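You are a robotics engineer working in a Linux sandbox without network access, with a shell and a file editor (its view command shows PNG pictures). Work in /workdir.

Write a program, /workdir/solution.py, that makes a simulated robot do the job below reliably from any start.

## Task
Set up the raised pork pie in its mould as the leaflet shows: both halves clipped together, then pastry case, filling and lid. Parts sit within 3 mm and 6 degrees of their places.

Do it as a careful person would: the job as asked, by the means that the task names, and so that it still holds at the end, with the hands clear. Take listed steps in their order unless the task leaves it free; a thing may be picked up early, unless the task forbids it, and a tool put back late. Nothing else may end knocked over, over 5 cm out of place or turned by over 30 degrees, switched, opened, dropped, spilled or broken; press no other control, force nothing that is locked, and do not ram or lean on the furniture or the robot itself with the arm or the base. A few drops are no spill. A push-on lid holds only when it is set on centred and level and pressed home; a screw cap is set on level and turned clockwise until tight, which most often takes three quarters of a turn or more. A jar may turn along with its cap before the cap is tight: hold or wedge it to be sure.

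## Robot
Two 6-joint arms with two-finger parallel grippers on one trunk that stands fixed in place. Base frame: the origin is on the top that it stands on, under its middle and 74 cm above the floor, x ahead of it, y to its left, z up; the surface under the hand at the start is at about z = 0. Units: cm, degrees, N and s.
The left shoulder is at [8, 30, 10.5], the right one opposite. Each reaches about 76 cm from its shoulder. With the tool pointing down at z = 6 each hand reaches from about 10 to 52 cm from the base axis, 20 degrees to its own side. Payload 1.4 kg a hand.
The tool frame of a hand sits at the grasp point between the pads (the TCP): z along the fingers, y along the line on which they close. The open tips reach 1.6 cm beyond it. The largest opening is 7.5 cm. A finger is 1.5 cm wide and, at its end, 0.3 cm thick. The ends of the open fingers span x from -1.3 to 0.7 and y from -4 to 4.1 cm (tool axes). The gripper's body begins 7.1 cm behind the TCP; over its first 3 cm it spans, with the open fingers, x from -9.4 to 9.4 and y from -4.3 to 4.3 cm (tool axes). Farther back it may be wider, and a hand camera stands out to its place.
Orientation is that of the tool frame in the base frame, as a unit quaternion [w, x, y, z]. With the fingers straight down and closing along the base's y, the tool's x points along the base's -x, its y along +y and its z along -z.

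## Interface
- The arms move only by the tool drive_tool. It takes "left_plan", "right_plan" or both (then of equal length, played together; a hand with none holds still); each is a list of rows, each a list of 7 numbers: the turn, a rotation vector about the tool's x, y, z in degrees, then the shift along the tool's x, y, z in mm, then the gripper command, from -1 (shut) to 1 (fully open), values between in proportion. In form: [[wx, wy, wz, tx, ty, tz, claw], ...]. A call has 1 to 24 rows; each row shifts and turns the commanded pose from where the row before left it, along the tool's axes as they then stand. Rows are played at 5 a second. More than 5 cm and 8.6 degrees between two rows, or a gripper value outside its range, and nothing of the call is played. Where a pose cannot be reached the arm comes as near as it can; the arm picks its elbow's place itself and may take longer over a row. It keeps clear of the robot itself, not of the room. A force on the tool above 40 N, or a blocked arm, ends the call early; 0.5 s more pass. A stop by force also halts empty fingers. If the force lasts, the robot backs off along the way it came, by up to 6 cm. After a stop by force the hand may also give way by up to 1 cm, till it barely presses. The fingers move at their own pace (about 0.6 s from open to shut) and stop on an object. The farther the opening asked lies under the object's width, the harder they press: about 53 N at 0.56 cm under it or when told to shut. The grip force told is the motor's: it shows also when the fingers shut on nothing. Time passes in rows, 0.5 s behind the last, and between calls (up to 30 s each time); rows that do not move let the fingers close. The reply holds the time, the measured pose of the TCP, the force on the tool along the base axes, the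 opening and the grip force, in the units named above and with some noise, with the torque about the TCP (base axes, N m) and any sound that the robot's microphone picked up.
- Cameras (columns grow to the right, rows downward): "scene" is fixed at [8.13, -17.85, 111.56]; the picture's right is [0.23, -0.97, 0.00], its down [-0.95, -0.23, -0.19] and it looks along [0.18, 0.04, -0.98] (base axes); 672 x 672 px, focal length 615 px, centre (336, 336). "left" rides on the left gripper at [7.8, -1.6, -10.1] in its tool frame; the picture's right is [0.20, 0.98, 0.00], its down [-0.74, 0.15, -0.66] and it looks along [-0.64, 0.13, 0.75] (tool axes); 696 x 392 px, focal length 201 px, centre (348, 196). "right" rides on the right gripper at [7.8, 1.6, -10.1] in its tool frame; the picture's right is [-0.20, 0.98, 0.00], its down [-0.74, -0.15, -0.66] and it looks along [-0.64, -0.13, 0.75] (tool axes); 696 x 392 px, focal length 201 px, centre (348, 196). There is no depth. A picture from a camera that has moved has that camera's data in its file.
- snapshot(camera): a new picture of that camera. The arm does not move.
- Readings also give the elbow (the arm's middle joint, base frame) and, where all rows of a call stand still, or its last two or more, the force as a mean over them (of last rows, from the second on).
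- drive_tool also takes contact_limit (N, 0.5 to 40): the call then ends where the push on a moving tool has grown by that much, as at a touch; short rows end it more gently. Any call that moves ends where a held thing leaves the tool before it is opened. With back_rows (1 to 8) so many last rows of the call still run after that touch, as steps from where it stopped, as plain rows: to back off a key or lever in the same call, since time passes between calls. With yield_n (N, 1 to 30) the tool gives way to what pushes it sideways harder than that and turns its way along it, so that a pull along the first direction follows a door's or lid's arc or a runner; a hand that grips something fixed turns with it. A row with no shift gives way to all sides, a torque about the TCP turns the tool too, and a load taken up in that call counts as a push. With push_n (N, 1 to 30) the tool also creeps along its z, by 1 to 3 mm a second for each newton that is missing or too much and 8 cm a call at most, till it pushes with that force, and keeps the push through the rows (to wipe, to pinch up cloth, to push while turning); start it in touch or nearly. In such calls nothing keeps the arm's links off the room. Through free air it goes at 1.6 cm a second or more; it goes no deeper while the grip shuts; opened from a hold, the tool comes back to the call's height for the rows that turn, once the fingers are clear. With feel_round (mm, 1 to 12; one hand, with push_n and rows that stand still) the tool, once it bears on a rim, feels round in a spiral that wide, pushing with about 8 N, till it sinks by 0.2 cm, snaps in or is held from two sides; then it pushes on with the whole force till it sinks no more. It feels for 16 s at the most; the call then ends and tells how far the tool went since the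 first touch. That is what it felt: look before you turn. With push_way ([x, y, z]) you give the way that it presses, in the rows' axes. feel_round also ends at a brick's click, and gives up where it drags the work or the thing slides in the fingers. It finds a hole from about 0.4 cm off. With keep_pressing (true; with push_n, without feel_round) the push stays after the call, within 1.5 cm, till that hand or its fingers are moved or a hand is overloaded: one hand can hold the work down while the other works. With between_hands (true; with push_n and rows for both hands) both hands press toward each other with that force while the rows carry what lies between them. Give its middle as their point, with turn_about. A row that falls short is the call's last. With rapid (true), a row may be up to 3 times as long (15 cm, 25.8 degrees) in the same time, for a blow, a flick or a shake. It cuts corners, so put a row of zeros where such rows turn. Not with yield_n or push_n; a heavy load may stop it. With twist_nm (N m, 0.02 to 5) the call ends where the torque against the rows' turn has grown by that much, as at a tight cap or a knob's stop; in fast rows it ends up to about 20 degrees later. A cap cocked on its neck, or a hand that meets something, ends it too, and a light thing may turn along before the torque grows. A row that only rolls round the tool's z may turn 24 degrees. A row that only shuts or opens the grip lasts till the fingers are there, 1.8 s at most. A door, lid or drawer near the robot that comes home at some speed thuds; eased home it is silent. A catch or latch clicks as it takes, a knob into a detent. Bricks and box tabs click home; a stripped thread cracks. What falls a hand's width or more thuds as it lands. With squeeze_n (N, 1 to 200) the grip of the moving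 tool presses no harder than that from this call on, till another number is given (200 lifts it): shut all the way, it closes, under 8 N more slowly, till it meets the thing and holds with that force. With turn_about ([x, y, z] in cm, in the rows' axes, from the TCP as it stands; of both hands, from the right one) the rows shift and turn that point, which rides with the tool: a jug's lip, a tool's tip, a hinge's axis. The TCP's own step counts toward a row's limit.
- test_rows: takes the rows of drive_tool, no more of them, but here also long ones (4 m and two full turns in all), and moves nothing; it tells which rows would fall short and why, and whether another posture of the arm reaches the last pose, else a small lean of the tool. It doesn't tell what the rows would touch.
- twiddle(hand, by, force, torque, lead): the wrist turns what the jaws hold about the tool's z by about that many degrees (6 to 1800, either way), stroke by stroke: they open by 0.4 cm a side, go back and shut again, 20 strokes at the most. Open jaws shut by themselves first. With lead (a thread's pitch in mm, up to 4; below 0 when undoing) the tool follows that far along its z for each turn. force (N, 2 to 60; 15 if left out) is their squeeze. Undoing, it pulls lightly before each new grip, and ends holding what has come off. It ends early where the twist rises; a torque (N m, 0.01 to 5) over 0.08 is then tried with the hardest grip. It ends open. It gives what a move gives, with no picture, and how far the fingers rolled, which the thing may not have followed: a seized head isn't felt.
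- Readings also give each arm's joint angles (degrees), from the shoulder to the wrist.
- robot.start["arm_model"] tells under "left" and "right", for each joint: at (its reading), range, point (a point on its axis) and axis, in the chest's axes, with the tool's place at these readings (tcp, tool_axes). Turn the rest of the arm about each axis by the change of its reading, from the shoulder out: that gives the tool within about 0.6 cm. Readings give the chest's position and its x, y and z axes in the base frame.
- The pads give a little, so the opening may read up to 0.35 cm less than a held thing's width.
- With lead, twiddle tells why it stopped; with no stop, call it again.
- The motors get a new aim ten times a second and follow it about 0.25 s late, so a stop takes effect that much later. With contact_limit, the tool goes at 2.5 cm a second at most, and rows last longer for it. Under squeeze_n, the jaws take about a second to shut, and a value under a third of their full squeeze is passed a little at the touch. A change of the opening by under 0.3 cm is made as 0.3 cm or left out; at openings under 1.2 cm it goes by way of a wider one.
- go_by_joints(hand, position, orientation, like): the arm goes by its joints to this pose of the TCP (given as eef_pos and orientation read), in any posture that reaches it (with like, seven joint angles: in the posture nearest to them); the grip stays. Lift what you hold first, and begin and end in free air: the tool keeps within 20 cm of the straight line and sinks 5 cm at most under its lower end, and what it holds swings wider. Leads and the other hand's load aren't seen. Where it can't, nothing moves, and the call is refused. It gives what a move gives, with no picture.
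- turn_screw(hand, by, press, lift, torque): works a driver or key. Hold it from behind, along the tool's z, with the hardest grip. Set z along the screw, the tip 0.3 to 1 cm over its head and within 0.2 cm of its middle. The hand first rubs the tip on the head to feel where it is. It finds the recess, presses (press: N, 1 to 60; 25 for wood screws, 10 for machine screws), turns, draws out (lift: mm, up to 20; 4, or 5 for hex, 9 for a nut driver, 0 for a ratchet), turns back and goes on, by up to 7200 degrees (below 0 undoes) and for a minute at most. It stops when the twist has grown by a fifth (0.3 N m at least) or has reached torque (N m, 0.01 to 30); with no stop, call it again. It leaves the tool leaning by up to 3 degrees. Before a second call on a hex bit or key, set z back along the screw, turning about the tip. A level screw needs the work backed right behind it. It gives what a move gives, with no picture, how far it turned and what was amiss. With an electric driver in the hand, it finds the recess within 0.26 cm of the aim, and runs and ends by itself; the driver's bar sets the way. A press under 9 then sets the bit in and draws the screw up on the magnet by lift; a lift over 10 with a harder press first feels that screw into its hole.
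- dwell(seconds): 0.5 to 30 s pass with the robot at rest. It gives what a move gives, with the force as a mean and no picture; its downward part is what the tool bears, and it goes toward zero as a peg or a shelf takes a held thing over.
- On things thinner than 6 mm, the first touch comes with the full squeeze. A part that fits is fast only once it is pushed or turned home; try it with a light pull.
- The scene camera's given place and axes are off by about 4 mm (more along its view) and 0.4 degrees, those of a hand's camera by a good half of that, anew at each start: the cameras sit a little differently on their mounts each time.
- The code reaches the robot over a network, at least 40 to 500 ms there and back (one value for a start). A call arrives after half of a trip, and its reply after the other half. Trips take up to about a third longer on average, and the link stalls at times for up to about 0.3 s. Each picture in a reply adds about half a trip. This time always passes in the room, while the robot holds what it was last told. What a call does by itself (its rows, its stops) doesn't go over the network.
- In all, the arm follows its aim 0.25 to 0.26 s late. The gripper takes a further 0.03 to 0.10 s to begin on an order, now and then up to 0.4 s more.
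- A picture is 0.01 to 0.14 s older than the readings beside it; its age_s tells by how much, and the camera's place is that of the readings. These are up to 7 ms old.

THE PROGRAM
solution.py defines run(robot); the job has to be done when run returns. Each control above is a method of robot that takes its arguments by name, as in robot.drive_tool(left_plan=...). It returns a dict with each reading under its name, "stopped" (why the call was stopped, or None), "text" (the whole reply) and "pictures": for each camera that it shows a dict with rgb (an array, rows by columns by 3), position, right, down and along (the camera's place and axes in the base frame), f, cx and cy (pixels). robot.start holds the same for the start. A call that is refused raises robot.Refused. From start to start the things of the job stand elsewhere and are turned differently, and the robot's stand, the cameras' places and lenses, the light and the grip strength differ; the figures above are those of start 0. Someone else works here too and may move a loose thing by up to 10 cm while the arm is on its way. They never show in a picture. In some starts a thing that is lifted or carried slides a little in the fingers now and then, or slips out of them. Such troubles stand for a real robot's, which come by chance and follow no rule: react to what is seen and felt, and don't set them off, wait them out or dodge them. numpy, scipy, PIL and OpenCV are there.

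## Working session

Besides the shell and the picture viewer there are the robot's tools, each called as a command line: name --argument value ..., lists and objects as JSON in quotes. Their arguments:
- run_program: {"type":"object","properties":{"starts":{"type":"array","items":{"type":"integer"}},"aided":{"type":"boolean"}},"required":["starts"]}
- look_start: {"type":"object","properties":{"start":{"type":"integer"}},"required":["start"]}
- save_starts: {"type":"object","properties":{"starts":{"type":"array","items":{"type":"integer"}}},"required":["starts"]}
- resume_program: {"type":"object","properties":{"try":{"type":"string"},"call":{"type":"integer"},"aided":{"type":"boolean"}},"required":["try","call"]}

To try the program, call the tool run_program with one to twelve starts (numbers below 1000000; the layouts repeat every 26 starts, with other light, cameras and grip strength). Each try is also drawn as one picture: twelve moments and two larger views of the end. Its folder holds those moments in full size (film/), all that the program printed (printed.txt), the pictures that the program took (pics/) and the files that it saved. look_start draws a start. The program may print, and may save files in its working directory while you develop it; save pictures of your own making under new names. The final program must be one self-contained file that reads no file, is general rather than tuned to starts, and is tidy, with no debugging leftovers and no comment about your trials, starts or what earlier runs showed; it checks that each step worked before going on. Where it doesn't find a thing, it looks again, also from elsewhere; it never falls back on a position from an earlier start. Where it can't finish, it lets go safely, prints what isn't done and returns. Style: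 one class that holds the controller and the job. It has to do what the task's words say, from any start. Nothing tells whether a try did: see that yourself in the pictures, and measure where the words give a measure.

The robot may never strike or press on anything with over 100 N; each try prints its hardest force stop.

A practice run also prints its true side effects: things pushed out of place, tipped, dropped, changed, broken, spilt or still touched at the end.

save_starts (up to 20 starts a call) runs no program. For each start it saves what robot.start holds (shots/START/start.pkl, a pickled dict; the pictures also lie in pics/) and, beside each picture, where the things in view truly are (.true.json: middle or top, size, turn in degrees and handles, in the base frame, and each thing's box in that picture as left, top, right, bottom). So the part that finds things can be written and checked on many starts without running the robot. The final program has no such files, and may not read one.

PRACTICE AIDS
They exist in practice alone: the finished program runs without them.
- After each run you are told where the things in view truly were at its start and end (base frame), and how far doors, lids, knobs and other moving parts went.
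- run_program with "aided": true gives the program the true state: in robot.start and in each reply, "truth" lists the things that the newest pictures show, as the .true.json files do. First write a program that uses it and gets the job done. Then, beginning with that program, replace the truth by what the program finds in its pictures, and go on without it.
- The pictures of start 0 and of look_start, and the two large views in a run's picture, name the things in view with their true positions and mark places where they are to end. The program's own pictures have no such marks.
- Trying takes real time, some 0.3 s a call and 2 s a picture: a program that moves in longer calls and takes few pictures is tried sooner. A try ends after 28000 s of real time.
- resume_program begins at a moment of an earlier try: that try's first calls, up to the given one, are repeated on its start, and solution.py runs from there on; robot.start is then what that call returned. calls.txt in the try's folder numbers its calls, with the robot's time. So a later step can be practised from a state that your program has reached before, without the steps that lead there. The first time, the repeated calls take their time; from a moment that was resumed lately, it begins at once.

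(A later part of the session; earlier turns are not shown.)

```bash
cd /workdir; cat src/f_plan.py
```

```text
    # ------------------------------------------------------------ planning

    def placed(self, sort):
        return [part for part in self.parts if part.kind is sort and part.placed]

    def middle_of(self, poses):
        """The mean place and heading of things that lie in line with the base, at its foot."""
        poses = [inv(self.base.pose) @ pose for pose in poses]
        turn = np.mean([(heading(pose) + 90) % 180 - 90 for pose in poses])
        return self.base.pose @ frame(np.mean(poses, axis=0)[:3, 3] * (1, 1, 0), (0, 0, turn))

    def seats(self, part):
        """The poses at which a part goes in, given how the parts before it stand."""
        sort = part.kind
        guides = self.placed(HALF) if sort in (CLIP, CASE) else [self.base] + (
            self.placed(HALF) * 2 if sort is HALF else self.placed(CASE))
        middle = self.middle_of([guide.pose for guide in guides or [self.base]])
        seats = [middle @ spin(z=turn) @ PLACES[sort.name] for turn in (0, 180)]
        rivals = [other for other in self.standing([part])
                  if other.kind is sort and self.is_at_mould(other)]
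        return [seat for seat in seats if all(apart(seat, other.pose)[1] > 90 for other in rivals)]

    def place_near(self, sort, pose):
        """The leaflet's place for a thing that is near it."""
        return min((self.base.pose @ spin(z=turn) @ PLACES[sort.name] for turn in (0, 180)),
                   key=lambda place: apart(place, pose)[1])

    def misfit(self, part):
        """How far a part's middle is from its place, and how far it is turned."""
        middle = frame(part.kind.mesh.middle)
        return apart(self.place_near(part.kind, part.pose) @ middle, part.pose @ middle)

    @staticmethod
    def strain(hand, poses, margin):
        """A cost for working near the joints' limits; infinite within the margin of one."""
        least = math.inf
        for pose in poses:
            least = min(least, slack(hand.arm, pose))
            if least < margin:
                return math.inf
        return 25 / (least + 1)

    def seat_strain(self, hand, sort, hold, seat, margin=5):
        heights = (sort.mouth + 0.8, sort.drop)
        return self.strain(hand, (shift(z=up) @ seat @ inv(hold) for up in heights), margin)

    @staticmethod
    def way_out(tool):
        """The steepest way up along the faces of the fingers."""
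        return unit(UP - tool[2, 1] * tool[:3, 1])

    def backed_off(self, tool, distance):
        return frame(distance * self.way_out(tool)) @ tool

    @staticmethod
    def drawn_back(tool):
        """A tool that lies on its side, drawn level off what it has held."""
        return frame(-4 * unit(tool[:3, 2] * (1, 1, 0))) @ tool

    def takes(self, pose, grips, margin=5, rolls=(0, -7, 7, -14, 14)):
        """The reachable ways to take hold of a part at this pose, the best first."""
        takes = []
        for hand, grip in itertools.product(self.hands, grips):
            for roll in rolls:
                on_part = grip.pose @ frame((0, 0, 1), (roll, 0, 0)) @ shift(z=-1)
                tool = pose @ on_part
                if tool[2, 2] > -0.4:
                    break
                cost = self.strain(hand, (tool, self.backed_off(tool, 2.5)), margin)
                if cost < math.inf:
                    tries = sum(grip is one for one in self.tried_grips)
                    cost += grip.cost + (roll / 3) ** 2 + tries ** 2
                    takes.append(Record(hand=hand, grip=grip, on_part=on_part, cost=cost,
                                        seat=None, truing=False))
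                    break
        return sorted(takes, key=lambda take: take.cost)

    def has_room(self, hand, tool, opening, obstacles, gap=0.3):
        return all(self.clearance(hand, self.backed_off(tool, up), opening, obstacles) > gap
                   for up in (0, 2.5)) and self.spares_itself(hand, tool, 2 * gap)

    def ways_to_seat(self, part, pose, margin=5, **choice):
        """The takes from which the part can go straight to a seat, the best first."""
        sort, seats, ways = part.kind, self.seats(part), []
        for take in self.takes(pose, sort.grips, margin, **choice):
            for seat in seats:
                hold = inv(take.grip.pose)
                cost = take.cost + self.seat_strain(take.hand, sort, hold, seat, margin)
                if cost < math.inf:
                    ways.append(Record(**{**vars(take), 'cost': cost, 'seat': seat}))
        return sorted(ways, key=lambda way: way.cost)

    def free_spots(self, part, obstacles):
        """Places on the board where the part can stand for a while, the roomiest first."""
        spots = apply(self.board, [(x, y, BOARD_TOP) for x in range(-24, 25, 3)
                                   for y in range(-12, 13, 3)])
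        upright = obstacles[(obstacles[:, 2] > BOARD_TOP + 0.2) & (obstacles[:, 2] < 12), :2]
        room = np.array([norm(upright - spot[:2]).min() for spot in spots])
        return [spots[i] for i in np.argsort(-room) if room[i] > part.kind.mesh.size[1] / 2 + 1.5]

    def stopovers(self, part, hand, grip, hold):
        """Poses to stand a held part at, each with the pose to let it go at."""
        sort, obstacles = part.kind, self.obstacles(hand, [part])
        upright = obstacles[obstacles[:, 2] > BOARD_TOP + 0.2]
        low, high = sort.mesh.corners.min(0, keepdims=True), sort.mesh.corners.max(0, keepdims=True)
        by_its_ends = grip.rest is None and abs(hold[1, 2]) > 0.8
        lean = -math.copysign(sort.topple, hold[2, 1]) if by_its_ends else 0
        extra, gap = (0.7, 0.1) if by_its_ends else (2, 0.4 if grip.rest is None else 0.1)
        stance = (np.eye(4) if grip.rest is None else grip.rest) @ frame(-sort.mesh.middle)
        for spot, yaw in itertools.product(self.free_spots(part, obstacles), range(0, 360, 20)):
            rest = set_on(sort.mesh, frame(spot, (0, 0, yaw)) @ stance, spot[2])
            release = set_on(sort.mesh, rest @ spin(x=lean), spot[2] + 0.2 * by_its_ends)
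            tool = release @ inv(hold)
            leaving = shift(z=2) @ (self.drawn_back(tool) if by_its_ends else tool)
            if (self.strain(hand, (tool, shift(z=2) @ tool), 7) < math.inf
                    and slack(hand.arm, leaving) > 2
                    and self.on_level_ground(sort, rest, 0.8 if sort is HALF else 1.8)
                    and box_gap(low, high, apply(inv(rest), upright)) > 1.5
                    and self.has_room(hand, tool, grip.width + extra, obstacles, gap)):
                yield rest, release

    def on_level_ground(self, sort, pose, margin):
        spokes = sort.mesh.corners - sort.mesh.middle
        points = sort.mesh.corners + margin * unit(spokes * (1, 1, 0))
        return np.ptp(self.ground(apply(pose, points))) == 0

    def is_roomy(self, take, pose, obstacles, gap=0.3):
        return self.has_room(take.hand, pose @ take.on_part, take.grip.opening,
                             obstacles[take.hand.side], gap)

    def straight_way(self, part, pose, obstacles, **choice):
        """The best take from which a part at this pose can go straight to a seat, or None."""
        sort = part.kind
        for way in self.ways_to_seat(part, pose, **choice):
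            tool = shift(z=sort.drop) @ way.seat @ way.grip.pose
            gap = self.clearance(way.hand, tool, way.grip.width + 0.8, obstacles[way.hand.side])
            if (gap > 0.05 and self.is_roomy(way, pose, obstacles)
                    and self.spares_itself(way.hand, tool, 0.5)):
                return way
        return None

    def good_stopover(self, part, hand, grip, hold):
        """A pose to let the held part go at, from which it can be taken to its seat; or None."""
        obstacles = {each.side: self.obstacles(each, [part]) for each in self.hands}
        for rest, release in self.stopovers(part, hand, grip, hold):
            if (self.straight_way(part, rest, obstacles, margin=8, rolls=(0,)) if grip.rest is None
                    else any(self.is_roomy(take, rest, obstacles, 0.1)
                             for take in self.takes(rest, part.kind.lying_grips, 12, (0,)))):
                return release
        return None

    def tell_ends_apart(self, part):
        """Takes a lying part to have fallen away from where it stood, or else off the board."""
        centre = apply(part.pose, part.kind.centre)
        if part.fell is None and part.left_at is not None:
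            part.fell = unit(centre - apply(part.left_at, part.kind.mesh.middle * (1, 1, 0)))
        elif part.fell is None:
            place = apply(inv(self.board), centre)[:2]
            axis = np.argmax(np.abs(place) - (28, 14))
            part.fell = self.board[:3, axis] * np.sign(place[axis])
        poses = [part.pose @ twin @ flip for twin in part.kind.twins for flip in part.kind.flips]
        part.pose = max(poses, key=lambda pose: pose[:3, 2] @ part.fell + 2 * pose[2, 1])
        part.fell = part.pose[:3, 2]

    def stands_plainly(self, part):
        """Whether it is sure how a part stands. The filling's outline tells little of its tilt."""
        return part.kind is not FILLING or (is_flat(part.pose)
                                            and self.on_level_ground(FILLING, part.pose, 0.8))

    def can_be_trued(self, part):
        """Whether fingers can push a part home. A half that is perched or offset is lifted anew."""
        if not self.is_down(part):
            return False
        along, _, up = (inv(self.place_near(part.kind, part.pose)) @ part.pose)[:3, 3]
        return part.kind is not HALF or bool(self.placed(CLIP)) or (abs(along) < 0.3 and up < 0.2)

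    def truing_take(self, part, obstacles):
        """The take at a part's place whose fingers best push it there as they shut; or None."""
        if part.kind is HALF and any(self.is_down(one) for one in self.parts if one.kind is CASE):
            return None
        place = self.place_near(part.kind, part.pose)
        error = apply(part.pose - place, part.kind.centre)

        def cost(take):
            askew = norm(np.cross(error, (place @ take.on_part)[:3, 1]))
            return take.cost + 30 * askew + 0.15 * apart(take.hand.pose, place)[0]

        for take in sorted(self.takes(place, part.kind.grips, rolls=(0,)), key=cost):
            if self.is_roomy(take, place, obstacles, 0.1):
                take.truing = True
                return take
        return None

    def choose_take(self, part):
        """How to take a part: for its seat if that can be, else for a stopover; or None."""
        sort = part.kind
        obstacles = {hand.side: self.obstacles(hand, [part]) for hand in self.hands}
        if self.can_be_trued(part):
            return self.truing_take(part, obstacles)
        if tilt(part.pose) > 55:
            self.tell_ends_apart(part)
            grips = sort.lying_grips + sort.turning_grips
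        else:
            way = self.stands_plainly(part) and self.straight_way(part, part.pose, obstacles)
            if way:
                return way
            grips = sort.grips + sort.spare_grips
        for margin, gap in ((5, 0.2), (2, 0.05)):
            for take in self.takes(part.pose, grips, margin):
                if self.is_roomy(take, part.pose, obstacles, gap) and self.good_stopover(
                        part, take.hand, take.grip, inv(take.grip.pose)) is not None:
                    return take
        return None

    def lookout(self, part, take):
        """The hand to look at a part with, and its pose: over the take, if there is one."""
        if take:
            hand, pose = take.hand, self.backed_off(part.pose @ take.on_part, 6)
        else:
            centre = apply(part.pose, part.kind.centre)
            hand = min(self.hands, key=lambda hand: norm(centre - hand.arm.foot))
            x, y, _ = centre - hand.arm.foot
            pose = (frame(hand.arm.foot, (0, 0, math.degrees(math.atan2(y, x))))
                    @ shift(x=np.clip(math.hypot(x, y), 20, 52), z=2) @ POINTING_DOWN)
        return hand, clear_of_itself(hand.arm, pose)
```

```bash
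cd /workdir; cat src/b_shapes.py
```

```text
# ---------------------------------------------------------------- shapes

def oval(a, b, z, corners=32):
    angles = np.arange(corners) * math.tau / corners
    return np.c_[a * np.cos(angles), b * np.sin(angles), np.full(corners, z)]


def ovals(*sizes):
    return [oval(*size) for size in sizes]


def rounded(a, b, z, radius):
    angles = np.radians(np.concatenate([90 * k + np.linspace(0, 90, 5) for k in range(4)]))
    signs = np.repeat([(1, 1), (-1, 1), (-1, -1), (1, -1)], 5, axis=0)
    points = signs * (a - radius, b - radius) + radius * np.c_[np.cos(angles), np.sin(angles)]
    return np.c_[points, np.full(20, z)]


def oblong(x0, x1, y0, y1, z):
    return np.array([(x0, y0, z), (x1, y0, z), (x1, y1, z), (x0, y1, z)], float)


def block(x0, x1, y0, y1, z0, z1):
    return [oblong(x0, x1, y0, y1, z0), oblong(x0, x1, y0, y1, z1)]


def solid(*lofts, crease=35, cue=None, rim_only=False):
    """A mesh of closed pieces, each skinned over a list of rings.

    The cue rates the colours on both sides of an edge in a picture as this thing's border.
    """
    corners, faces = np.zeros((0, 3)), np.zeros((0, 3), int)
    for rings in lofts:
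        n, points = len(rings[0]), np.vstack(rings)
        last = len(points) - n
        skin = [(0, i + 1, i) for i in range(1, n - 1)]
        skin += [(last, last + i, last + i + 1) for i in range(1, n - 1)]
        for a in range(last):
            b = a - a % n + (a + 1) % n
            skin += [(a, b, b + n), (a, b + n, a + n)]
        skin = np.array(skin)
        if np.linalg.det(points[skin]).sum() < 0:
            skin = skin[:, ::-1]
        corners, faces = np.vstack([corners, points]), np.vstack([faces, skin + len(corners)])
    a, b, c = corners[faces].transpose(1, 0, 2)
    normals = unit(np.cross(b - a, c - a))
    neighbours = {}
    for index, face in enumerate(faces.tolist()):
        for i in range(3):
            neighbours.setdefault(tuple(sorted((face[i], face[i - 1]))), []).append(index)
    edges, sides = np.array(list(neighbours)), np.array(list(neighbours.values()))
    flatness = (normals[sides[:, 0]] * normals[sides[:, 1]]).sum(1)
    bent = flatness < 0.99999
    middle = (corners.min(0) + corners.max(0)) / 2
    return Record(corners=corners, faces=faces, normals=normals, levels=(normals * a).sum(1),
                  edges=edges[bent], sides=sides[bent], cue=cue, rim_only=rim_only,
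                  sharp=flatness[bent] < math.cos(math.radians(crease)),
                  middle=middle, size=np.ptp(corners, axis=0), radius=norm(corners - middle).max())


def squashed(mesh, axis, ratio):
    stretch = np.eye(3) + (ratio - 1) * np.outer(axis, axis)
    corners = mesh.middle + (mesh.corners - mesh.middle) @ stretch
    normals = unit(mesh.normals @ np.linalg.inv(stretch))
    levels = (normals * corners[mesh.faces[:, 0]]).sum(1)
    return Record(**{**vars(mesh), 'corners': corners, 'normals': normals, 'levels': levels})


def surface_points(mesh, spacing=0.4):
    points = []
    for a, b, c in mesh.corners[mesh.faces]:
        steps = np.linspace(0, 1, int(max(norm(b - a), norm(c - a)) / spacing * 1.5) + 2)
        u, v = (grid.ravel()[:, None] for grid in np.meshgrid(steps, steps))
        points.append(a + u * (b - a) + u * v * (c - b))
    points = np.vstack(points)
    return points[np.unique(np.round(points / spacing), axis=0, return_index=True)[1]]


def lowest(mesh, pose):
    return apply(pose, mesh.corners)[:, 2].min()


def set_on(mesh, pose, height):
    """The pose, raised or lowered till the lowest corner is at this height."""
    return shift(z=height - lowest(mesh, pose)) @ pose


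def redness(colour):
    return (colour[..., 0] - np.maximum(colour[..., 1], colour[..., 2])) / (colour[..., 0] + 12)


def yellowness(colour):
    return (np.minimum(colour[..., 0], colour[..., 1]) - colour[..., 2]) / (colour[..., 0] + 12)


def is_red(colour):
    return ramp(redness(colour), 0.24, 0.36)


def is_pastry(colour):
    return ramp(yellowness(colour), 0.07, 0.12) * ramp(redness(colour), 0.28, 0.18)


def is_meat(colour):
    red = redness(colour)
    return ramp(red, 0.08, 0.14) * ramp(red, 0.41, 0.33) * ramp(yellowness(colour), 0.12, 0.07)


def is_brass(colour):
    return ramp(yellowness(colour), 0.1, 0.2)


def is_steel(colour):
    return 1 - is_pastry(colour)


def board_border(inside, outside):
    darker = ramp(outside[..., 0] / (inside[..., 0] + 1), 0.85, 0.72)
    return is_red(inside) * np.maximum(1 - is_red(outside), darker)


def plate_border(inside, outside):
    return (1 - is_red(inside)) * (0.3 + 0.7 * is_red(outside))


def meat_border(inside, outside):
    paler = ramp((inside[..., 1] + 8) / (outside[..., 1] + 8), 1.08, 1.3)
    return np.maximum(is_meat(inside) * (1 - 0.7 * is_meat(outside)), paler * is_red(outside))


def finger_border(inside, outside):
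    return ramp(inside.max(-1), 110, 80) * ramp(outside.max(-1) - inside.max(-1), 10, 30)


def half_mesh():
    angles = np.linspace(0, math.pi, 21)[1:-1]
    inner = [(6.6, 0), (4.5, 0), *zip(4.5 * np.cos(angles), 3.1 * np.sin(angles))]
    outer = [(6.6, 0.2), (4.7, 0.2), *zip(4.7 * np.cos(angles), 3.3 * np.sin(angles))]
    inner += [(-4.5, 0), (-6.6, 0)]
    outer += [(-4.7, 0.2), (-6.6, 0.2)]
    return solid([np.array([(*i, 0), (*o, 0), (*o, 5.2), (*i, 5.2)]) for i, o in zip(inner, outer)])


def clip_mesh():
    """A capped channel, open toward -x, whose jaws taper at the foot."""
    outer = [(-0.8, 0.6), (0.8, 0.6), (0.8, -0.6), (-0.8, -0.6)]
    inner = [(-0.8, 0.3, 0.5), (0.5, 0.3, 0.2), (0.5, -0.3, 0.2), (-0.8, -0.3, 0.5)]
    return solid([np.array([i, (*o, 0), (*o, 5.3), (*i[:2], 5.3)]) for i, o in zip(inner, outer)],
                 block(-0.8, 0.8, -0.6, 0.6, 5.3, 5.6))


def lid_mesh():
    """A plug under a fluted disc with a six-sided chimney."""
    def flutes(z):
        dented = np.arange(48)[:, None] % 2
        return np.where(dented, oval(4.32, 2.92, z, 48), oval(4.59, 3.19, z, 48))

    disc = [oval(3.8, 2.4, 0, 48), oval(3.8, 2.4, 0.7, 48), flutes(0.7), flutes(1.3),
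            oval(0.5, 0.5, 1.3, 48)]
    chimney = [oval(r, r, z, 6) for r, z in [(0.97, 1.3), (0.97, 2.8), (0.64, 2.8), (0.64, 1.31)]]
    return solid(disc, chimney, crease=80)


def finger_mesh(side, margin=0.0):
    sections = [(1.59 + margin, -0.48, 0.33, 0.31), (1.44, -0.77, 0.57, 0.24),
                (-0.4, -2.24, 0.55, 0.57), (-2, -3.27, 0.67, 0.91), (-4, -4.73, 0.64, 1.82)]
    if margin:
        sections.append((-7, -9, 1.1, 2))
    return solid([oblong(back - margin, front + margin, 0, side * (thick + margin), z)
                  for z, back, front, thick in sections], cue=finger_border, rim_only=True)


FINGERTIPS = np.array([(-0.6, 0, 1.6), (0.45, 0, 1.6)])
WIDEST = 7.5  # opening of the fingers


def hand_boxes(opening):
    """Low and high corners of boxes that enclose the fingers, body, camera and wrist."""
    boxes = [(-9.9, 1.4, -4.4, 4.4, -12, -6.5), (1.4, 10.2, -4, 4, -13, -7),
             (-9, 0, -4.5, 4.5, -22, -12)]
    for back, thick, z0, z1 in [(-1.1, 0.33, 1, 1.6), (-1.7, 0.45, 0.3, 1), (-2.2, 0.6, -0.4, 0.3),
                                (-3.3, 0.9, -2, -0.4), (-4.8, 1.8, -4, -2), (-7, 2, -5.5, -4),
                                (-9.6, 2, -8, -5.5)]:
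        near, far = opening / 2, opening / 2 + thick
        boxes += [(back, 0.65, near, far, z0, z1), (back, 0.65, -far, -near, z0, z1)]
    boxes = np.array(boxes)
    return boxes[:, 0::2], boxes[:, 1::2]


def box_gap(low, high, points):
    """Distance from the nearest point to the nearest box, counted up to 3 cm."""
    points = points[((points > low.min(0) - 3) & (points < high.max(0) + 3)).all(1)][:, None]
    return norm(np.maximum(0, np.maximum(low - points, points - high))).min(initial=3)


def self_gap(arm, tool):
    """How much nearer the gripper and its camera may come to the arm's upper link or foot."""
    upper = links_at(arm, joints_for(arm, tool))[0]
    low, high = hand_boxes(0)
    spares = []
    for link, length, margins in ((upper, 21, (4.9, 2.2)), (frame(arm.foot), -10.5, (8.2, 3.7))):
        axis = apply(inv(tool) @ link, np.linspace((0, 0, 0), length * UP, 12))
        gaps = norm(np.maximum(0, np.maximum(low[:2] - axis[:, None], axis[:, None] - high[:2])))
        spares.append((gaps - margins).min())
    return min(spares)


def clear_of_itself(arm, pose):
    """The pose, moved out from the arm's foot till the hand is clear of the arm, and in reach."""
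    away = frame(unit((pose[:3, 3] - arm.foot) * (1, 1, 0)))
    for _ in range(8):
        if self_gap(arm, pose) < 1:
            pose = away @ pose
    return within_reach(arm, pose)


ON_ITS_SIDE, ON_ITS_BACK = spin(x=90), spin(x=-90)
LEANS = (-10, 0, -20, 10, -30, -45, 20, 32)


def pinches(point, across, depth, width, opening, cost=0, leans=LEANS):
    """Ways to close the fingers along the heading `across`, `depth` deep below a top point."""
    side_view = np.array([(back + share * (0.57 - back), 0, z) for share in (0, 1)
                          for z in np.arange(1.5, -2, -0.05) for back in [0.8 * z - 1.92]])
    grips = []
    for lean, turn in itertools.product(leans, (-90, 90)):
        tool = POINTING_DOWN @ spin(y=lean)
        x, _, z = apply(tool, side_view).T
        touching = x[z < z.min() + depth]
        tool[:3, 3] = -(touching.min() + touching.max()) / 2, 0, -z.min() - depth
        grips.append(Record(pose=frame(point, (0, 0, across + turn)) @ tool, width=width,
                            opening=opening, cost=cost + ((lean + 8) / 15) ** 2, rest=None))
    return grips


def end_pinches(mesh, depth, x=0.0, rest=ON_ITS_SIDE, stays_lying=False):
    """Ways to take a thing that has fallen over by its top and its foot."""
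    length, top = mesh.size[2], apply(rest, mesh.corners)[:, 2].max()
    grips = pinches((x, apply(rest, mesh.middle)[1], top), 90, depth, length,
                    min(length + 2, WIDEST), 20 * stays_lying, LEANS + (40,) * stays_lying)
    for grip in grips:
        grip.pose, grip.rest = inv(rest) @ grip.pose, rest if stays_lying else None
    return grips


def clip_sides(along, leans, stays_lying):
    """Ways to take a clip, so far along from its foot, as it lies on one of its long faces."""
    grips = []
    for roll, width, height in [(0, 1.2, 1.6), (90, 1.6, 1.2), (180, 1.2, 1.6), (270, 1.6, 1.2)]:
        rest = spin(y=90) @ spin(z=roll)
        for grip in pinches((along, 0, height / 2), 90, height - 0.4, width, width + 1.6,
                            20 * stays_lying, leans):
            grip.pose, grip.rest = inv(rest) @ grip.pose, rest if stays_lying else None
            grips.append(grip)
    return grips


def half_grips():
    grips = []
    for angle, cost in [(90, 0), (70, 2), (110, 2), (50, 6), (130, 6)]:
        c, s = math.cos(math.radians(angle)), math.sin(math.radians(angle))
        across = math.degrees(math.atan2(s / 3.2, c / 4.6))
        grips += pinches((4.6 * c, 3.2 * s, 5.2), across, 2.2, 0.2, 2.6, cost)
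    return grips


def kind(name, mesh, tint, reversible=False, **traits):
    """What all things of one sort share.

    twins, flips: turns that leave it looking the same; rests: its turns standing and fallen over;
    grips, spare_grips: poses of the tool on it; lying_grips: those to stand it up with;
    turning_grips: those to lay it down elsewhere with; squeeze: their force in N;
    topple: a tilt from which it falls onto its foot;
    mouth, drop: its heights over its place where it enters and where it is let go;
    leeway: how well it has to be lined up; play: the spread of its pose in the fingers;
    tolerance: the misfit in cm and degrees from which it is corrected;
    allowance: what is added to its rating in its place, for edges that are faint there.
    """
    defaults = dict(twins=[np.eye(4), spin(z=180)], tinted=0.8, rests=[np.eye(4)], grips=[],
                    lying_grips=[], spare_grips=[], turning_grips=[], tolerance=(0.25, 4.5),
                    allowance=0.1)
    points = surface_points(mesh)
    return Record(name=name, mesh=mesh, tint=tint, points=points, centre=points.mean(0),
                  flips=[np.eye(4)] + reversible * [shift(z=mesh.size[2]) @ spin(y=180)],
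                  **{**defaults, **traits})


BOARD_TOP = 1.5
BOARD = solid(block(-27.88, 27.88, -13.88, 13.88, 1.49, BOARD_TOP), cue=board_border, rim_only=True)
BOARD_ROUGH = solid(block(-28, 28, -14, 14, 0, BOARD_TOP), rim_only=True,
                    cue=lambda inside, outside: is_red(inside) * (1 - is_red(outside)))
FINGERS = {side: finger_mesh(side) for side in (1, -1)}
FINGER_COVERS = {side: finger_mesh(side, margin=0.15) for side in (1, -1)}
HAND_COVER = solid(block(-9.6, 1.2, -5.6, 5.6, -21, -5.6))
UPPER_ARM = solid(block(-3.3, 3.3, -3.3, 3.3, -3.5, 29))
FOREARM = solid([oblong(x - half, x + half, -wide, wide, z) for x, half, wide, z in [
    (0, 1.2, 4, -3), (-1.6, 4.6, 4.6, 1), (-3.5, 5, 4.8, 5), (-4.5, 3.5, 4, 9), (0, 4, 4.2, 29)]])
FOOT = solid([oval(4.7, 4.7, z, 8) for z in (-10.5, 0)])
FOOT_PLATE = solid(block(-4, 4, -10.4, 10.4, -10.5, -9.5))
POLE = solid([oval(r, r, z, 12) + (x, 0, 0) for x, z, r in [
    (0, 0, 5.5), (0, 6, 5.5), (0, 6.1, 3), (0, 12, 3), (-16.5, 55.5, 3), (-12, 70, 5)]])

PLATE_MESH = solid([rounded(8, 4.5, z, 2) for z in (0.29, 0.3)], cue=plate_border, rim_only=True)
BOSS_MESH = solid(ovals((4.4, 3, 0.3), (4.4, 3, 0.7)), rim_only=True)
HALF_MESH = half_mesh()
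CASE_MESH = solid(ovals((4.18, 2.78, 0), (4.38, 2.98, 0.2), (4.38, 2.98, 5.6), (4, 2.6, 5.6),
                        (4, 2.6, 0.6)), crease=50)
FILLING_MESH = solid(ovals((3.09, 1.72, 0), (3.64, 2.27, 0.5), (3.64, 2.27, 3.55),
                           (3.14, 1.77, 4.1)), cue=meat_border, rim_only=True)

BASE = kind('mould base', PLATE_MESH, lambda colour: 1 - is_red(colour))
HALF = kind('mould half', HALF_MESH, is_steel, reversible=True, twins=[np.eye(4)],
            rests=[np.eye(4), ON_ITS_SIDE, ON_ITS_BACK], grips=half_grips(),
            lying_grips=end_pinches(HALF_MESH, 0.9) + [
                grip for x in (-5.3, 5.3) for grip in end_pinches(HALF_MESH, 0.9, x, ON_ITS_BACK)],
            turning_grips=end_pinches(HALF_MESH, 0.9, stays_lying=True),
            squeeze=200, topple=21, mouth=0.5, drop=0.1, play=(0.03, 0.03, 0.04, 2.5, 2, 1))
CLIP = kind('mould clip', clip_mesh(), is_brass, twins=[np.eye(4)], tinted=0.3,
            rests=[np.eye(4), spin(y=90)], grips=pinches((0, 0, 5.6), 90, 1.8, 1.2, 3),
            lying_grips=[grip for grip in clip_sides(4.5, (-37, -32), False)
                         if grip.pose[2, 2] < 0],
            turning_grips=(clip_sides(2.8, (-10, 5, -25), True) + clip_sides(1.1, (-37, -10), True)
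                           + clip_sides(4.5, (-10,), True)),
            squeeze=200, mouth=5.2, drop=0.25, leeway=0.14, play=(0.03, 0.03, 0.06, 1, 1, 1),
            tolerance=(0.21, 4.5))
CASE = kind('pastry case', CASE_MESH, is_pastry, rests=[np.eye(4), ON_ITS_SIDE],
            grips=pinches((0, 0, 5.6), 90, 1.4, 6, WIDEST), lying_grips=end_pinches(CASE_MESH, 1.6),
            turning_grips=end_pinches(CASE_MESH, 1.6, stays_lying=True),
            squeeze=5, topple=20, mouth=4.9, drop=1.1, leeway=0.1,
            play=(0.3, 0.05, 0.3, 1.5, 2, 3), tolerance=(0.5, 10), allowance=-0.1)
FILLING = kind('pork filling', FILLING_MESH, is_meat, reversible=True,
               rests=[np.eye(4), ON_ITS_SIDE], grips=pinches((0, 0, 4.1), 90, 1.5, 4.54, 6.6),
               spare_grips=pinches((0, 0, 4.1), 0, 1.9, 7.28, WIDEST, cost=8),
               lying_grips=end_pinches(FILLING_MESH, 1.6),
               turning_grips=end_pinches(FILLING_MESH, 1.6, stays_lying=True),
               squeeze=5, topple=28, mouth=5.0, drop=2.6, leeway=0.15,
               play=(0.3, 0.05, 0.3, 1.5, 0.5, 2), tolerance=(0.9, 20), allowance=0.3)
LID = kind('pastry lid', lid_mesh(), is_pastry,
           grips=[grip for across in (90, 30, 150)
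                  for grip in pinches((0, 0, 2.8), across, 1.2, 1.9, 4)],
           squeeze=3, mouth=0.7, drop=0.2, leeway=0.1, play=(0.03, 0.03, 0.06, 1.5, 1.5, 2),
           tolerance=(0.19, 4.5))
```

```bash
cd /workdir; cat src/c_vision.py; cat dev/t_insp.py; cat dev/x_state.py
```

```text
# ---------------------------------------------------------------- pictures

def white_balance(rgb):
    """Gains that make the light, nearly colourless parts of a picture grey."""
    pixels = rgb[::4, ::4].reshape(-1, 3).astype(np.float32)
    bright = pixels.max(1)
    pale = pixels[(bright > 70) & (bright < 245) & (pixels.min(1) > 0.65 * bright)]
    gains = np.median(pale.mean(1, keepdims=True) / pale, axis=0) if len(pale) > 50 else np.ones(3)
    return gains.astype(np.float32)


def view_of(picture, gains):
    """A picture with its camera.

    `riders` (in the camera's frame) and `blockers` hide what is behind them; a `mask` does, too.
    """
    pose = frame(picture['position'])
    u, _, w = np.linalg.svd(np.array([picture['right'], picture['down'], picture['along']]).T)
    pose[:3, :3] = u @ w
    image = cv2.GaussianBlur(picture['rgb'].astype(np.float32) * gains, (0, 0), 0.6)
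    return Record(pose=pose, focal=picture['f'], image=image, riders=[], blockers=[], mask=None,
                  centre=np.array([picture['cx'], picture['cy']]) - 0.5)


def pixels_of(view, points):
    """Where points of the camera's frame lie in the picture."""
    return points[..., :2] / np.maximum(points[..., 2:], 0.5) * view.focal + view.centre


def sample(image, pixels):
    pixels = pixels.astype(np.float32)
    return cv2.remap(image, pixels[..., 0], pixels[..., 1], cv2.INTER_LINEAR,
                     borderMode=cv2.BORDER_REPLICATE)


def hidden_by(mesh, pose, points):
    """Which points lie behind the mesh; both are given in the camera's frame."""
    hidden = np.zeros(len(points), bool)
    near = norm(np.cross(unit(points), apply(pose, mesh.middle))) < mesh.radius
    if near.any():
        facing = mesh.normals @ inv(pose)[:3, 3] - mesh.levels > 1e-3
        triangles = apply(pose, mesh.corners)[mesh.faces[facing]]
        shares = np.linalg.inv(triangles.transpose(0, 2, 1)).reshape(-1, 3) @ points[near].T
        shares = shares.reshape(len(triangles), 3, near.sum())
        behind = shares.sum(1) > 1 + 0.12 / norm(points[near])
        hidden[near] = ((shares.min(1) > 0) & behind).any(0)
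    return hidden


def in_sight(view, points, blockers):
    """Which points of the room show in the picture."""
    to_camera = inv(view.pose)
    points = apply(to_camera, points)
    pixels = pixels_of(view, points)
    limits = np.array(view.image.shape[1::-1]) - 4
    shown = (points[:, 2] > 2) & (pixels > 3).all(1) & (pixels < limits).all(1)
    if view.mask is not None:
        shown[shown] = view.mask[tuple(pixels[shown].round().astype(int).T[::-1])] > 0
    for mesh, pose in view.riders + [(mesh, to_camera @ pose) for mesh, pose in blockers]:
        shown[shown] = ~hidden_by(mesh, pose, points[shown])
    return shown


def outline(view, mesh, pose, step=3.0):
    """Points, `step` pixels apart, and directions along the edges that face the camera."""
    eye = apply(inv(pose), view.pose[:3, 3])
    facing = (mesh.normals @ eye > mesh.levels)[mesh.sides]
    drawn = facing[:, 0] != facing[:, 1]
    if not mesh.rim_only:
        drawn |= mesh.sharp & facing.any(1)
    starts, ends = mesh.corners[mesh.edges[drawn]].transpose(1, 0, 2)
    lengths = norm(ends - starts) * view.focal / np.maximum(norm((starts + ends) / 2 - eye), 8)
    along = np.r_[0, np.cumsum(lengths)]
    marks = np.arange(step / 2, along[-1], step)
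    edge = np.searchsorted(along, marks) - 1
    points = starts[edge] + ((marks - along[edge]) / lengths[edge])[:, None] * (ends - starts)[edge]
    directions = unit(ends - starts)[edge]
    outward = mesh.normals[mesh.sides[drawn]].sum(1)[edge]
    directions[(np.cross(points - eye, directions) * outward).sum(1) < 0] *= -1
    unhidden = ~hidden_by(mesh, inv(view.pose) @ pose, apply(inv(view.pose) @ pose, points))
    return points[unhidden], directions[unhidden]


def edge_normals(view, pose, points, directions):
    """The outline's points in the camera's frame, and its outward normals in the picture."""
    pose = inv(view.pose) @ pose
    points = apply(pose, points)
    return points, unit(np.cross(points, directions @ pose[:3, :3].T)[:, :2])


def nearest_edges(view, pixels, normals, reach, cue):
    """How far along each normal the best edge lies, and how clear it is (0 to 1)."""
    steps = np.arange(-2 * reach - 3, 2 * reach + 3.01, 0.5)
    line = pixels[:, None] + steps[:, None] * normals[:, None]
    aside = normals[:, None, ::-1] * (1, -1)
    colours = sum(sample(view.image, line + side * aside) for side in (-1, 0, 1)) / 3
    slope = norm(colours[:, 2:] - colours[:, :-2])
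    before, here, after = slope[:, 2:-4], slope[:, 3:-3], slope[:, 4:-2]
    clarity = here / (here + 8) * ((here >= before) & (here > after) & (here > 2.5))
    if cue:
        clarity = clarity * cue(colours[:, :-8], colours[:, 8:])
    steps = steps[4:-4]
    best = np.arange(len(pixels)), (clarity * np.exp(-0.5 * (steps / reach) ** 2)).argmax(1)
    curve = np.minimum(before[best] - 2 * here[best] + after[best], -1e-3)
    between = np.clip(0.25 * (before[best] - after[best]) / curve, -0.25, 0.25)
    return steps[best[1]] + between, clarity[best]


def body(mesh, pose, doubt, pivot=None, start=None):
    """An unknown pose: `doubt` is its spread along and about the axes of the pivot frame."""
    if pivot is None:
        pivot = frame(apply(pose, mesh.middle))
    return Record(mesh=mesh, guess=pose, pose=pose if start is None else start, pivot=pivot,
                  weight=1 / np.square(doubt), support=0.0, shown=0.0, agreement=np.zeros(0),
                  rates=np.zeros((0, 6)))


def pixel_rates(view, mover, points, normals):
    """How far the points move along the normals for each cm and degree of the mover."""
    to_pivot = inv(mover.pivot) @ view.pose
    rates = np.c_[normals, -(normals * points[:, :2]).sum(1) / points[:, 2]]
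    rates = rates * (view.focal / points[:, 2:]) @ to_pivot[:3, :3].T
    return np.c_[rates, np.radians(np.cross(apply(to_pivot, points), rates))]


def fit(view, bodies, reaches, camera=None):
    """Moves the bodies, and the camera if it is given as one, till outlines and edges agree.

    Each body is left with its `support` by edges and the share of its outline that is `shown`.
    """
    movers = bodies + ([camera] if camera else [])
    weights = np.concatenate([mover.weight for mover in movers])
    for turn, reach in enumerate(reaches):
        if turn % 3 == 0:
            for one in bodies:
                points, directions = outline(view, one.mesh, one.pose)
                others = [(other.mesh, other.pose) for other in bodies if other is not one]
                shown = in_sight(view, apply(one.pose, points), view.blockers + others)
                one.outline = points[shown], directions[shown]
                one.shown, one.support = shown.sum() / max(len(shown), 1), 0.0
        seen, rates, offsets, clarities = [], [], [], []
        for index, one in enumerate(bodies):
            if len(one.outline[0]) < 4:
                continue
            points, normals = edge_normals(view, one.pose, *one.outline)
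            offset, clarity = nearest_edges(view, pixels_of(view, points), normals, reach,
                                            one.mesh.cue)
            rate = np.zeros((len(points), len(weights)))
            rate[:, 6 * index:6 * index + 6] = pixel_rates(view, one, points, normals)
            if camera:
                rate[:, -6:] = -pixel_rates(view, camera, points, normals)
            seen.append(one)
            rates.append(rate)
            offsets.append(offset)
            clarities.append(clarity)
        if not seen:
            return
        rate, offset, clarity = (np.concatenate(rows) for rows in (rates, offsets, clarities))
        strays = [inv(one.pivot) @ one.pose @ inv(one.guess) @ one.pivot for one in movers]
        stray = np.concatenate([np.r_[pose[:3, 3], rotvec(pose)] for pose in strays])
        step = np.zeros(len(weights))
        for scale in (1, 0.6, 0.4):
            trust = clarity / (reach * (1 + ((offset - rate @ step) / (scale * reach)) ** 2)) ** 2
            step = np.linalg.solve((rate.T * trust) @ rate + np.diag(weights),
                                   (rate.T * trust) @ offset - weights * stray)
        for mover, move in zip(movers, step.reshape(-1, 6)):
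            mover.pose = mover.pivot @ frame(move[:3], move[3:]) @ inv(mover.pivot) @ mover.pose
        if camera:
            view.pose = camera.pose
        for one, rate, offset, clarity in zip(seen, rates, offsets, clarities):
            one.agreement = clarity * np.exp(-0.5 * ((offset - rate @ step) / 0.7) ** 2)
            one.support, one.rates = one.agreement.mean(), rate


def tint_share(view, kind, pose):
    """How much of what shows of a thing at this pose has its colour."""
    points = apply(pose, kind.mesh.middle + 0.92 * (kind.points[::7] - kind.mesh.middle))
    points = points[in_sight(view, points, view.blockers)]
    if not len(points):
        return 0.0
    pixels = pixels_of(view, apply(inv(view.pose), points))
    return float(kind.tint(sample(view.image, pixels[None])).mean())


def unexplained(view, known, floors):
    """A mask of the picture without the known things, the floors' borders and other long lines.

    The floors are the board, and after it what lies flat on it.
    """
    mask = np.ones(view.image.shape[:2], np.float32)
    to_camera = inv(view.pose)
    for mesh, pose in view.riders + [(mesh, to_camera @ pose) for mesh, pose in known]:
        corners = apply(pose, mesh.corners)
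        if corners[:, 2].min() > 1:
            hull = cv2.convexHull(pixels_of(view, corners).round().astype(np.int32))
            cv2.fillConvexPoly(mask, hull, 0)
    for mesh, pose in floors:
        border = apply(to_camera @ pose, outline(view, mesh, pose, step=1.5)[0])
        for pixel in pixels_of(view, border[border[:, 2] > 1]).round().astype(int).tolist():
            cv2.circle(mask, pixel, 1, 0, -1)
    length = 17 * view.focal / min(norm((floors[0][1] - view.pose)[:3, 3]), 1.3 * view.pose[2, 3])
    lines = cv2.HoughLinesP(cv2.Canny(np.clip(view.image, 0, 255).astype(np.uint8), 25, 50), 1,
                            math.pi / 720, int(0.5 * length), None, length, 6)
    for x0, y0, x1, y1 in [] if lines is None else lines.reshape(-1, 4).tolist():
        cv2.line(mask, (x0, y0), (x1, y1), 0, 2)
    return cv2.erode(mask, np.ones((3, 3)))


def edge_maps(view, blur):
    """How clear the edges are in each of eight directions."""
    dx, dy = (cv2.Sobel(view.image, cv2.CV_32F, *order) / 8 for order in ((1, 0), (0, 1)))
    slopes = np.array([norm(dx * math.cos(angle) + dy * math.sin(angle))
                       for angle in np.arange(8) * math.pi / 8])
    strongest = slopes.max(0) + 1e-6
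    clarity = ramp(slopes / strongest, 0.75, 0.97) * ramp(strongest, 2, 16) ** 0.7 * view.mask
    return np.array([cv2.GaussianBlur(layer, (0, 0), blur) for layer in clarity.astype(np.float32)])


def likely_poses(view, kind, spots, spacing, at_rest, count):
    """The poses near the spots, standing or lying, that best explain edges and colours."""
    to_camera = inv(view.pose)
    scale = view.focal / norm(np.mean(spots, axis=0) - view.pose[:3, 3])
    edges = edge_maps(view, blur=max(1.0, 0.22 * scale))
    tint = kind.tint(view.image) * view.mask
    limits = np.array(tint.shape[::-1]) - 1

    def lookup(points, offsets):
        pixels = pixels_of(view, points + (offsets @ to_camera[:3, :3].T)[:, None])
        return tuple(np.clip(pixels.round().astype(int), 0, limits).transpose(2, 0, 1)[::-1])

    promise = (cv2.GaussianBlur(edges.sum(0), (0, 0), 2 * scale)
               * cv2.GaussianBlur(tint, (0, 0), 2 * scale))
    promise = promise[lookup(apply(to_camera, [(0, 0, 3)]), spots)][:, 0]
    edges -= 0.7 * edges.mean(0)
    grid = square_grid(spacing / 2, 0.4)
    inner = kind.points[::len(kind.points) // 25]
    found = []
    for spot, rest in itertools.product(spots[np.argsort(-promise)[:4 * count]], kind.rests):
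        for yaw in range(0, 360 // len(kind.twins if rest[2, 2] > 0.5 else kind.flips), 10):
            flat = frame(spot, (0, 0, yaw)) @ rest @ frame(-kind.centre)
            poses = [at_rest(kind, flat)]
            if spacing > 2 and not is_flat(poses[0]):
                poses.append(set_on(kind.mesh, flat, BOARD_TOP))
            for pose in poses:
                rim = outline(view, kind.mesh, pose, 0.6 * scale)
                points, normals = edge_normals(view, pose, *rim)
                layers = np.round(np.arctan2(*normals.T[::-1]) * 8 / math.pi).astype(int) % 8
                scores = edges[(layers, *lookup(points, grid))].sum(1) / max(len(points), 1)
                scores *= 0.1 + tint[lookup(apply(to_camera @ pose, inner), grid)].mean(1)
                found.append((scores.max(), frame(grid[scores.argmax()]) @ pose))
    best = []
    for _, pose in sorted(found, key=lambda entry: -entry[0]):
        if all(gap > 1.5 or angle > 25 for gap, angle in (apart(pose, other) for other in best)):
            best.append(pose)
            if len(best) == count:
                break
    return best


def rated_fit(view, kind, guess, doubt, reach):
    """A guess refined by edges up to `reach` cm off, with a `rating` between 0 and 1."""
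    scale = view.focal / norm(guess[:3, 3] - view.pose[:3, 3])
    found = body(kind.mesh, guess, doubt)
    fit(view, [found], np.maximum(1, reach * scale * np.array([1, 0.7, 0.5, 0.3, 0.15, 0])))
    found.tinted = min(1, tint_share(view, kind, found.pose) / kind.tinted)
    found.rating = found.support * min(1, found.shown / 0.6) * found.tinted
    return found


def clip_looks(view, pose):
    """How well a clip at this pose explains the dark slot and the pale cap in the picture."""
    pose = inv(view.pose) @ pose
    end = np.sign(inv(pose)[0, 3])
    stripes = [np.linspace((0.8 * end, y, 2.5), (0.8 * end, y, 4.8), 8) for y in (0, -0.45, 0.45)]
    middle, *sides = sample(view.image, pixels_of(view, apply(pose, stripes))).mean((1, 2)) + 1
    cap = sample(view.image, pixels_of(view, apply(pose, [oblong(-0.65, 0.65, -0.45, 0.45, 5.6)])))
    pale = ramp(cap[..., 1] / (cap[..., 0] + 1), 0.55, 0.75) * is_brass(cap)
    return 0.2 * pale.mean() - 0.15 * end * ramp(1 - middle / min(sides), 0.08, 0.3)

"""t_insp.py RUN kind call.. : askew fits in recorded hand pictures, near the state's pose of that kind"""
from rep import *
import time
ims=[]
for call,m,h,v,T,s in looks(sys.argv[1]):
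    if call in map(int,sys.argv[3:]):
        p=min((p for p in m.parts if sys.argv[2] in p.kind.name and p.pose is not None),key=lambda p:norm((p.pose-h.pose)[:2,3]))
        m.focus(v,[p]);f=m.resting_fit(v,p.kind,[p.pose]);t=time.time()
        r=m.askew_fit(v,p.kind,f.pose,0)
        print(call,'rest %.2f'%f.rating,'askew rating %.2f sup %.2f shown %.2f tint %.2f'%(r.rating,r.support,r.shown,r.tinted),vs_truth(m,Record(kind=p.kind,pose=r.pose),T),'%.1fs'%(time.time()-t))
        ims.append(draw(v,[(p.kind.mesh,r.pose)] if r else [],1,None,str(call)))
sheet(ims,2,'/tmp/m2.png')
"""dev only: rebuilds the controller's state at a call of an earlier try (for resume_program)."""
import pickle,sys
sys.path.insert(0,'/workdir/dev')
from harness import *
class Shim:
    def __init__(s,robot,start):s.r=robot;s.start=start;s.Refused=robot.Refused
    def __getattr__(s,n):return getattr(s.r,n)
def load(robot,run,call,side):
    start,calls=pickle.load(open(f'/workdir/runs/{run}/calls.pkl','rb'));states=pickle.load(open(f'/workdir/runs/{run}/states.pkl','rb'))
    now=robot.start;m=Dev(Rec(Shim(robot,start)))
    st=[q for q in states if q['call']<=call+1][-1];m.board=st['board'];todo=list(m.parts)
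    for n,pose,placed in st['parts']:
        p=m.base if n=='base' else [p for p in todo if nm(p)==n][0]
        todo=[q for q in todo if q is not p];p.pose,p.placed=pose,placed
    for h in m.hands:
        m.take_readings(h,now);h.aim=h.read.copy();h.opening=h.width
    h=[h for h in m.hands if h.side==side][0];h.mount=inv(st['tool'])@st['cam'];h.mounts=[h.mount[:3,3]]*5;m.locate(h,st['tool']);h.sightings.append((h.read,h.offset,np.zeros(3)))
    g=[q for q in states if q['call']<=call and q['grasp'] is not None and q['held']][-1]
    sort=[p.kind for p in m.parts if nm(p)==g['held'][0]][0];h.grip=min(sort.grips,key=lambda q:sum(apart(inv(q.pose),g['grasp'])))
    return m,h
def carry_on(robot,run,call):
    """goes on with the job from a call at which no part is held"""
    start,calls=pickle.load(open(f'/workdir/runs/{run}/calls.pkl','rb'));states=[q for q in pickle.load(open(f'/workdir/runs/{run}/states.pkl','rb')) if q['call']<=call]
    now=robot.start;r=Rec(Shim(robot,start));m=Dev(r);st=states[-1];m.board=st['board'];todo=list(m.parts)
    for n,pose,placed in st['parts']:
        p=m.base if n=='base' else [p for p in todo if nm(p)==n][0]
        todo=[q for q in todo if q is not p];p.pose,p.placed=pose,placed;p.put_in=placed
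    for p in todo:
        if st['held'] and nm(p)==st['held'][0]:p.left_at=st['held'][1]
    for h in m.hands:
        for q in states:
            if q['side']==h.side:
                m.take_readings(h,[c[2] for c in calls[:q['call']] if c[0]=='drive_tool'][-1]);m.locate(h,q['tool']);m.learn_errors(h)
                h.mount=inv(q['tool'])@q['cam'];h.mounts=[h.mount[:3,3]]*5
        m.take_readings(h,now);h.aim=h.read.copy();h.opening=h.width
    m.get_bearings=lambda:None
    try:m.run()
    except Exception as e:m.say(traceback.format_exc());print('FAILED',repr(e)[:300])
    pickle.dump((r.start,r.calls),open('calls.pkl','wb'));pickle.dump(m.states,open('states.pkl','wb'))
```

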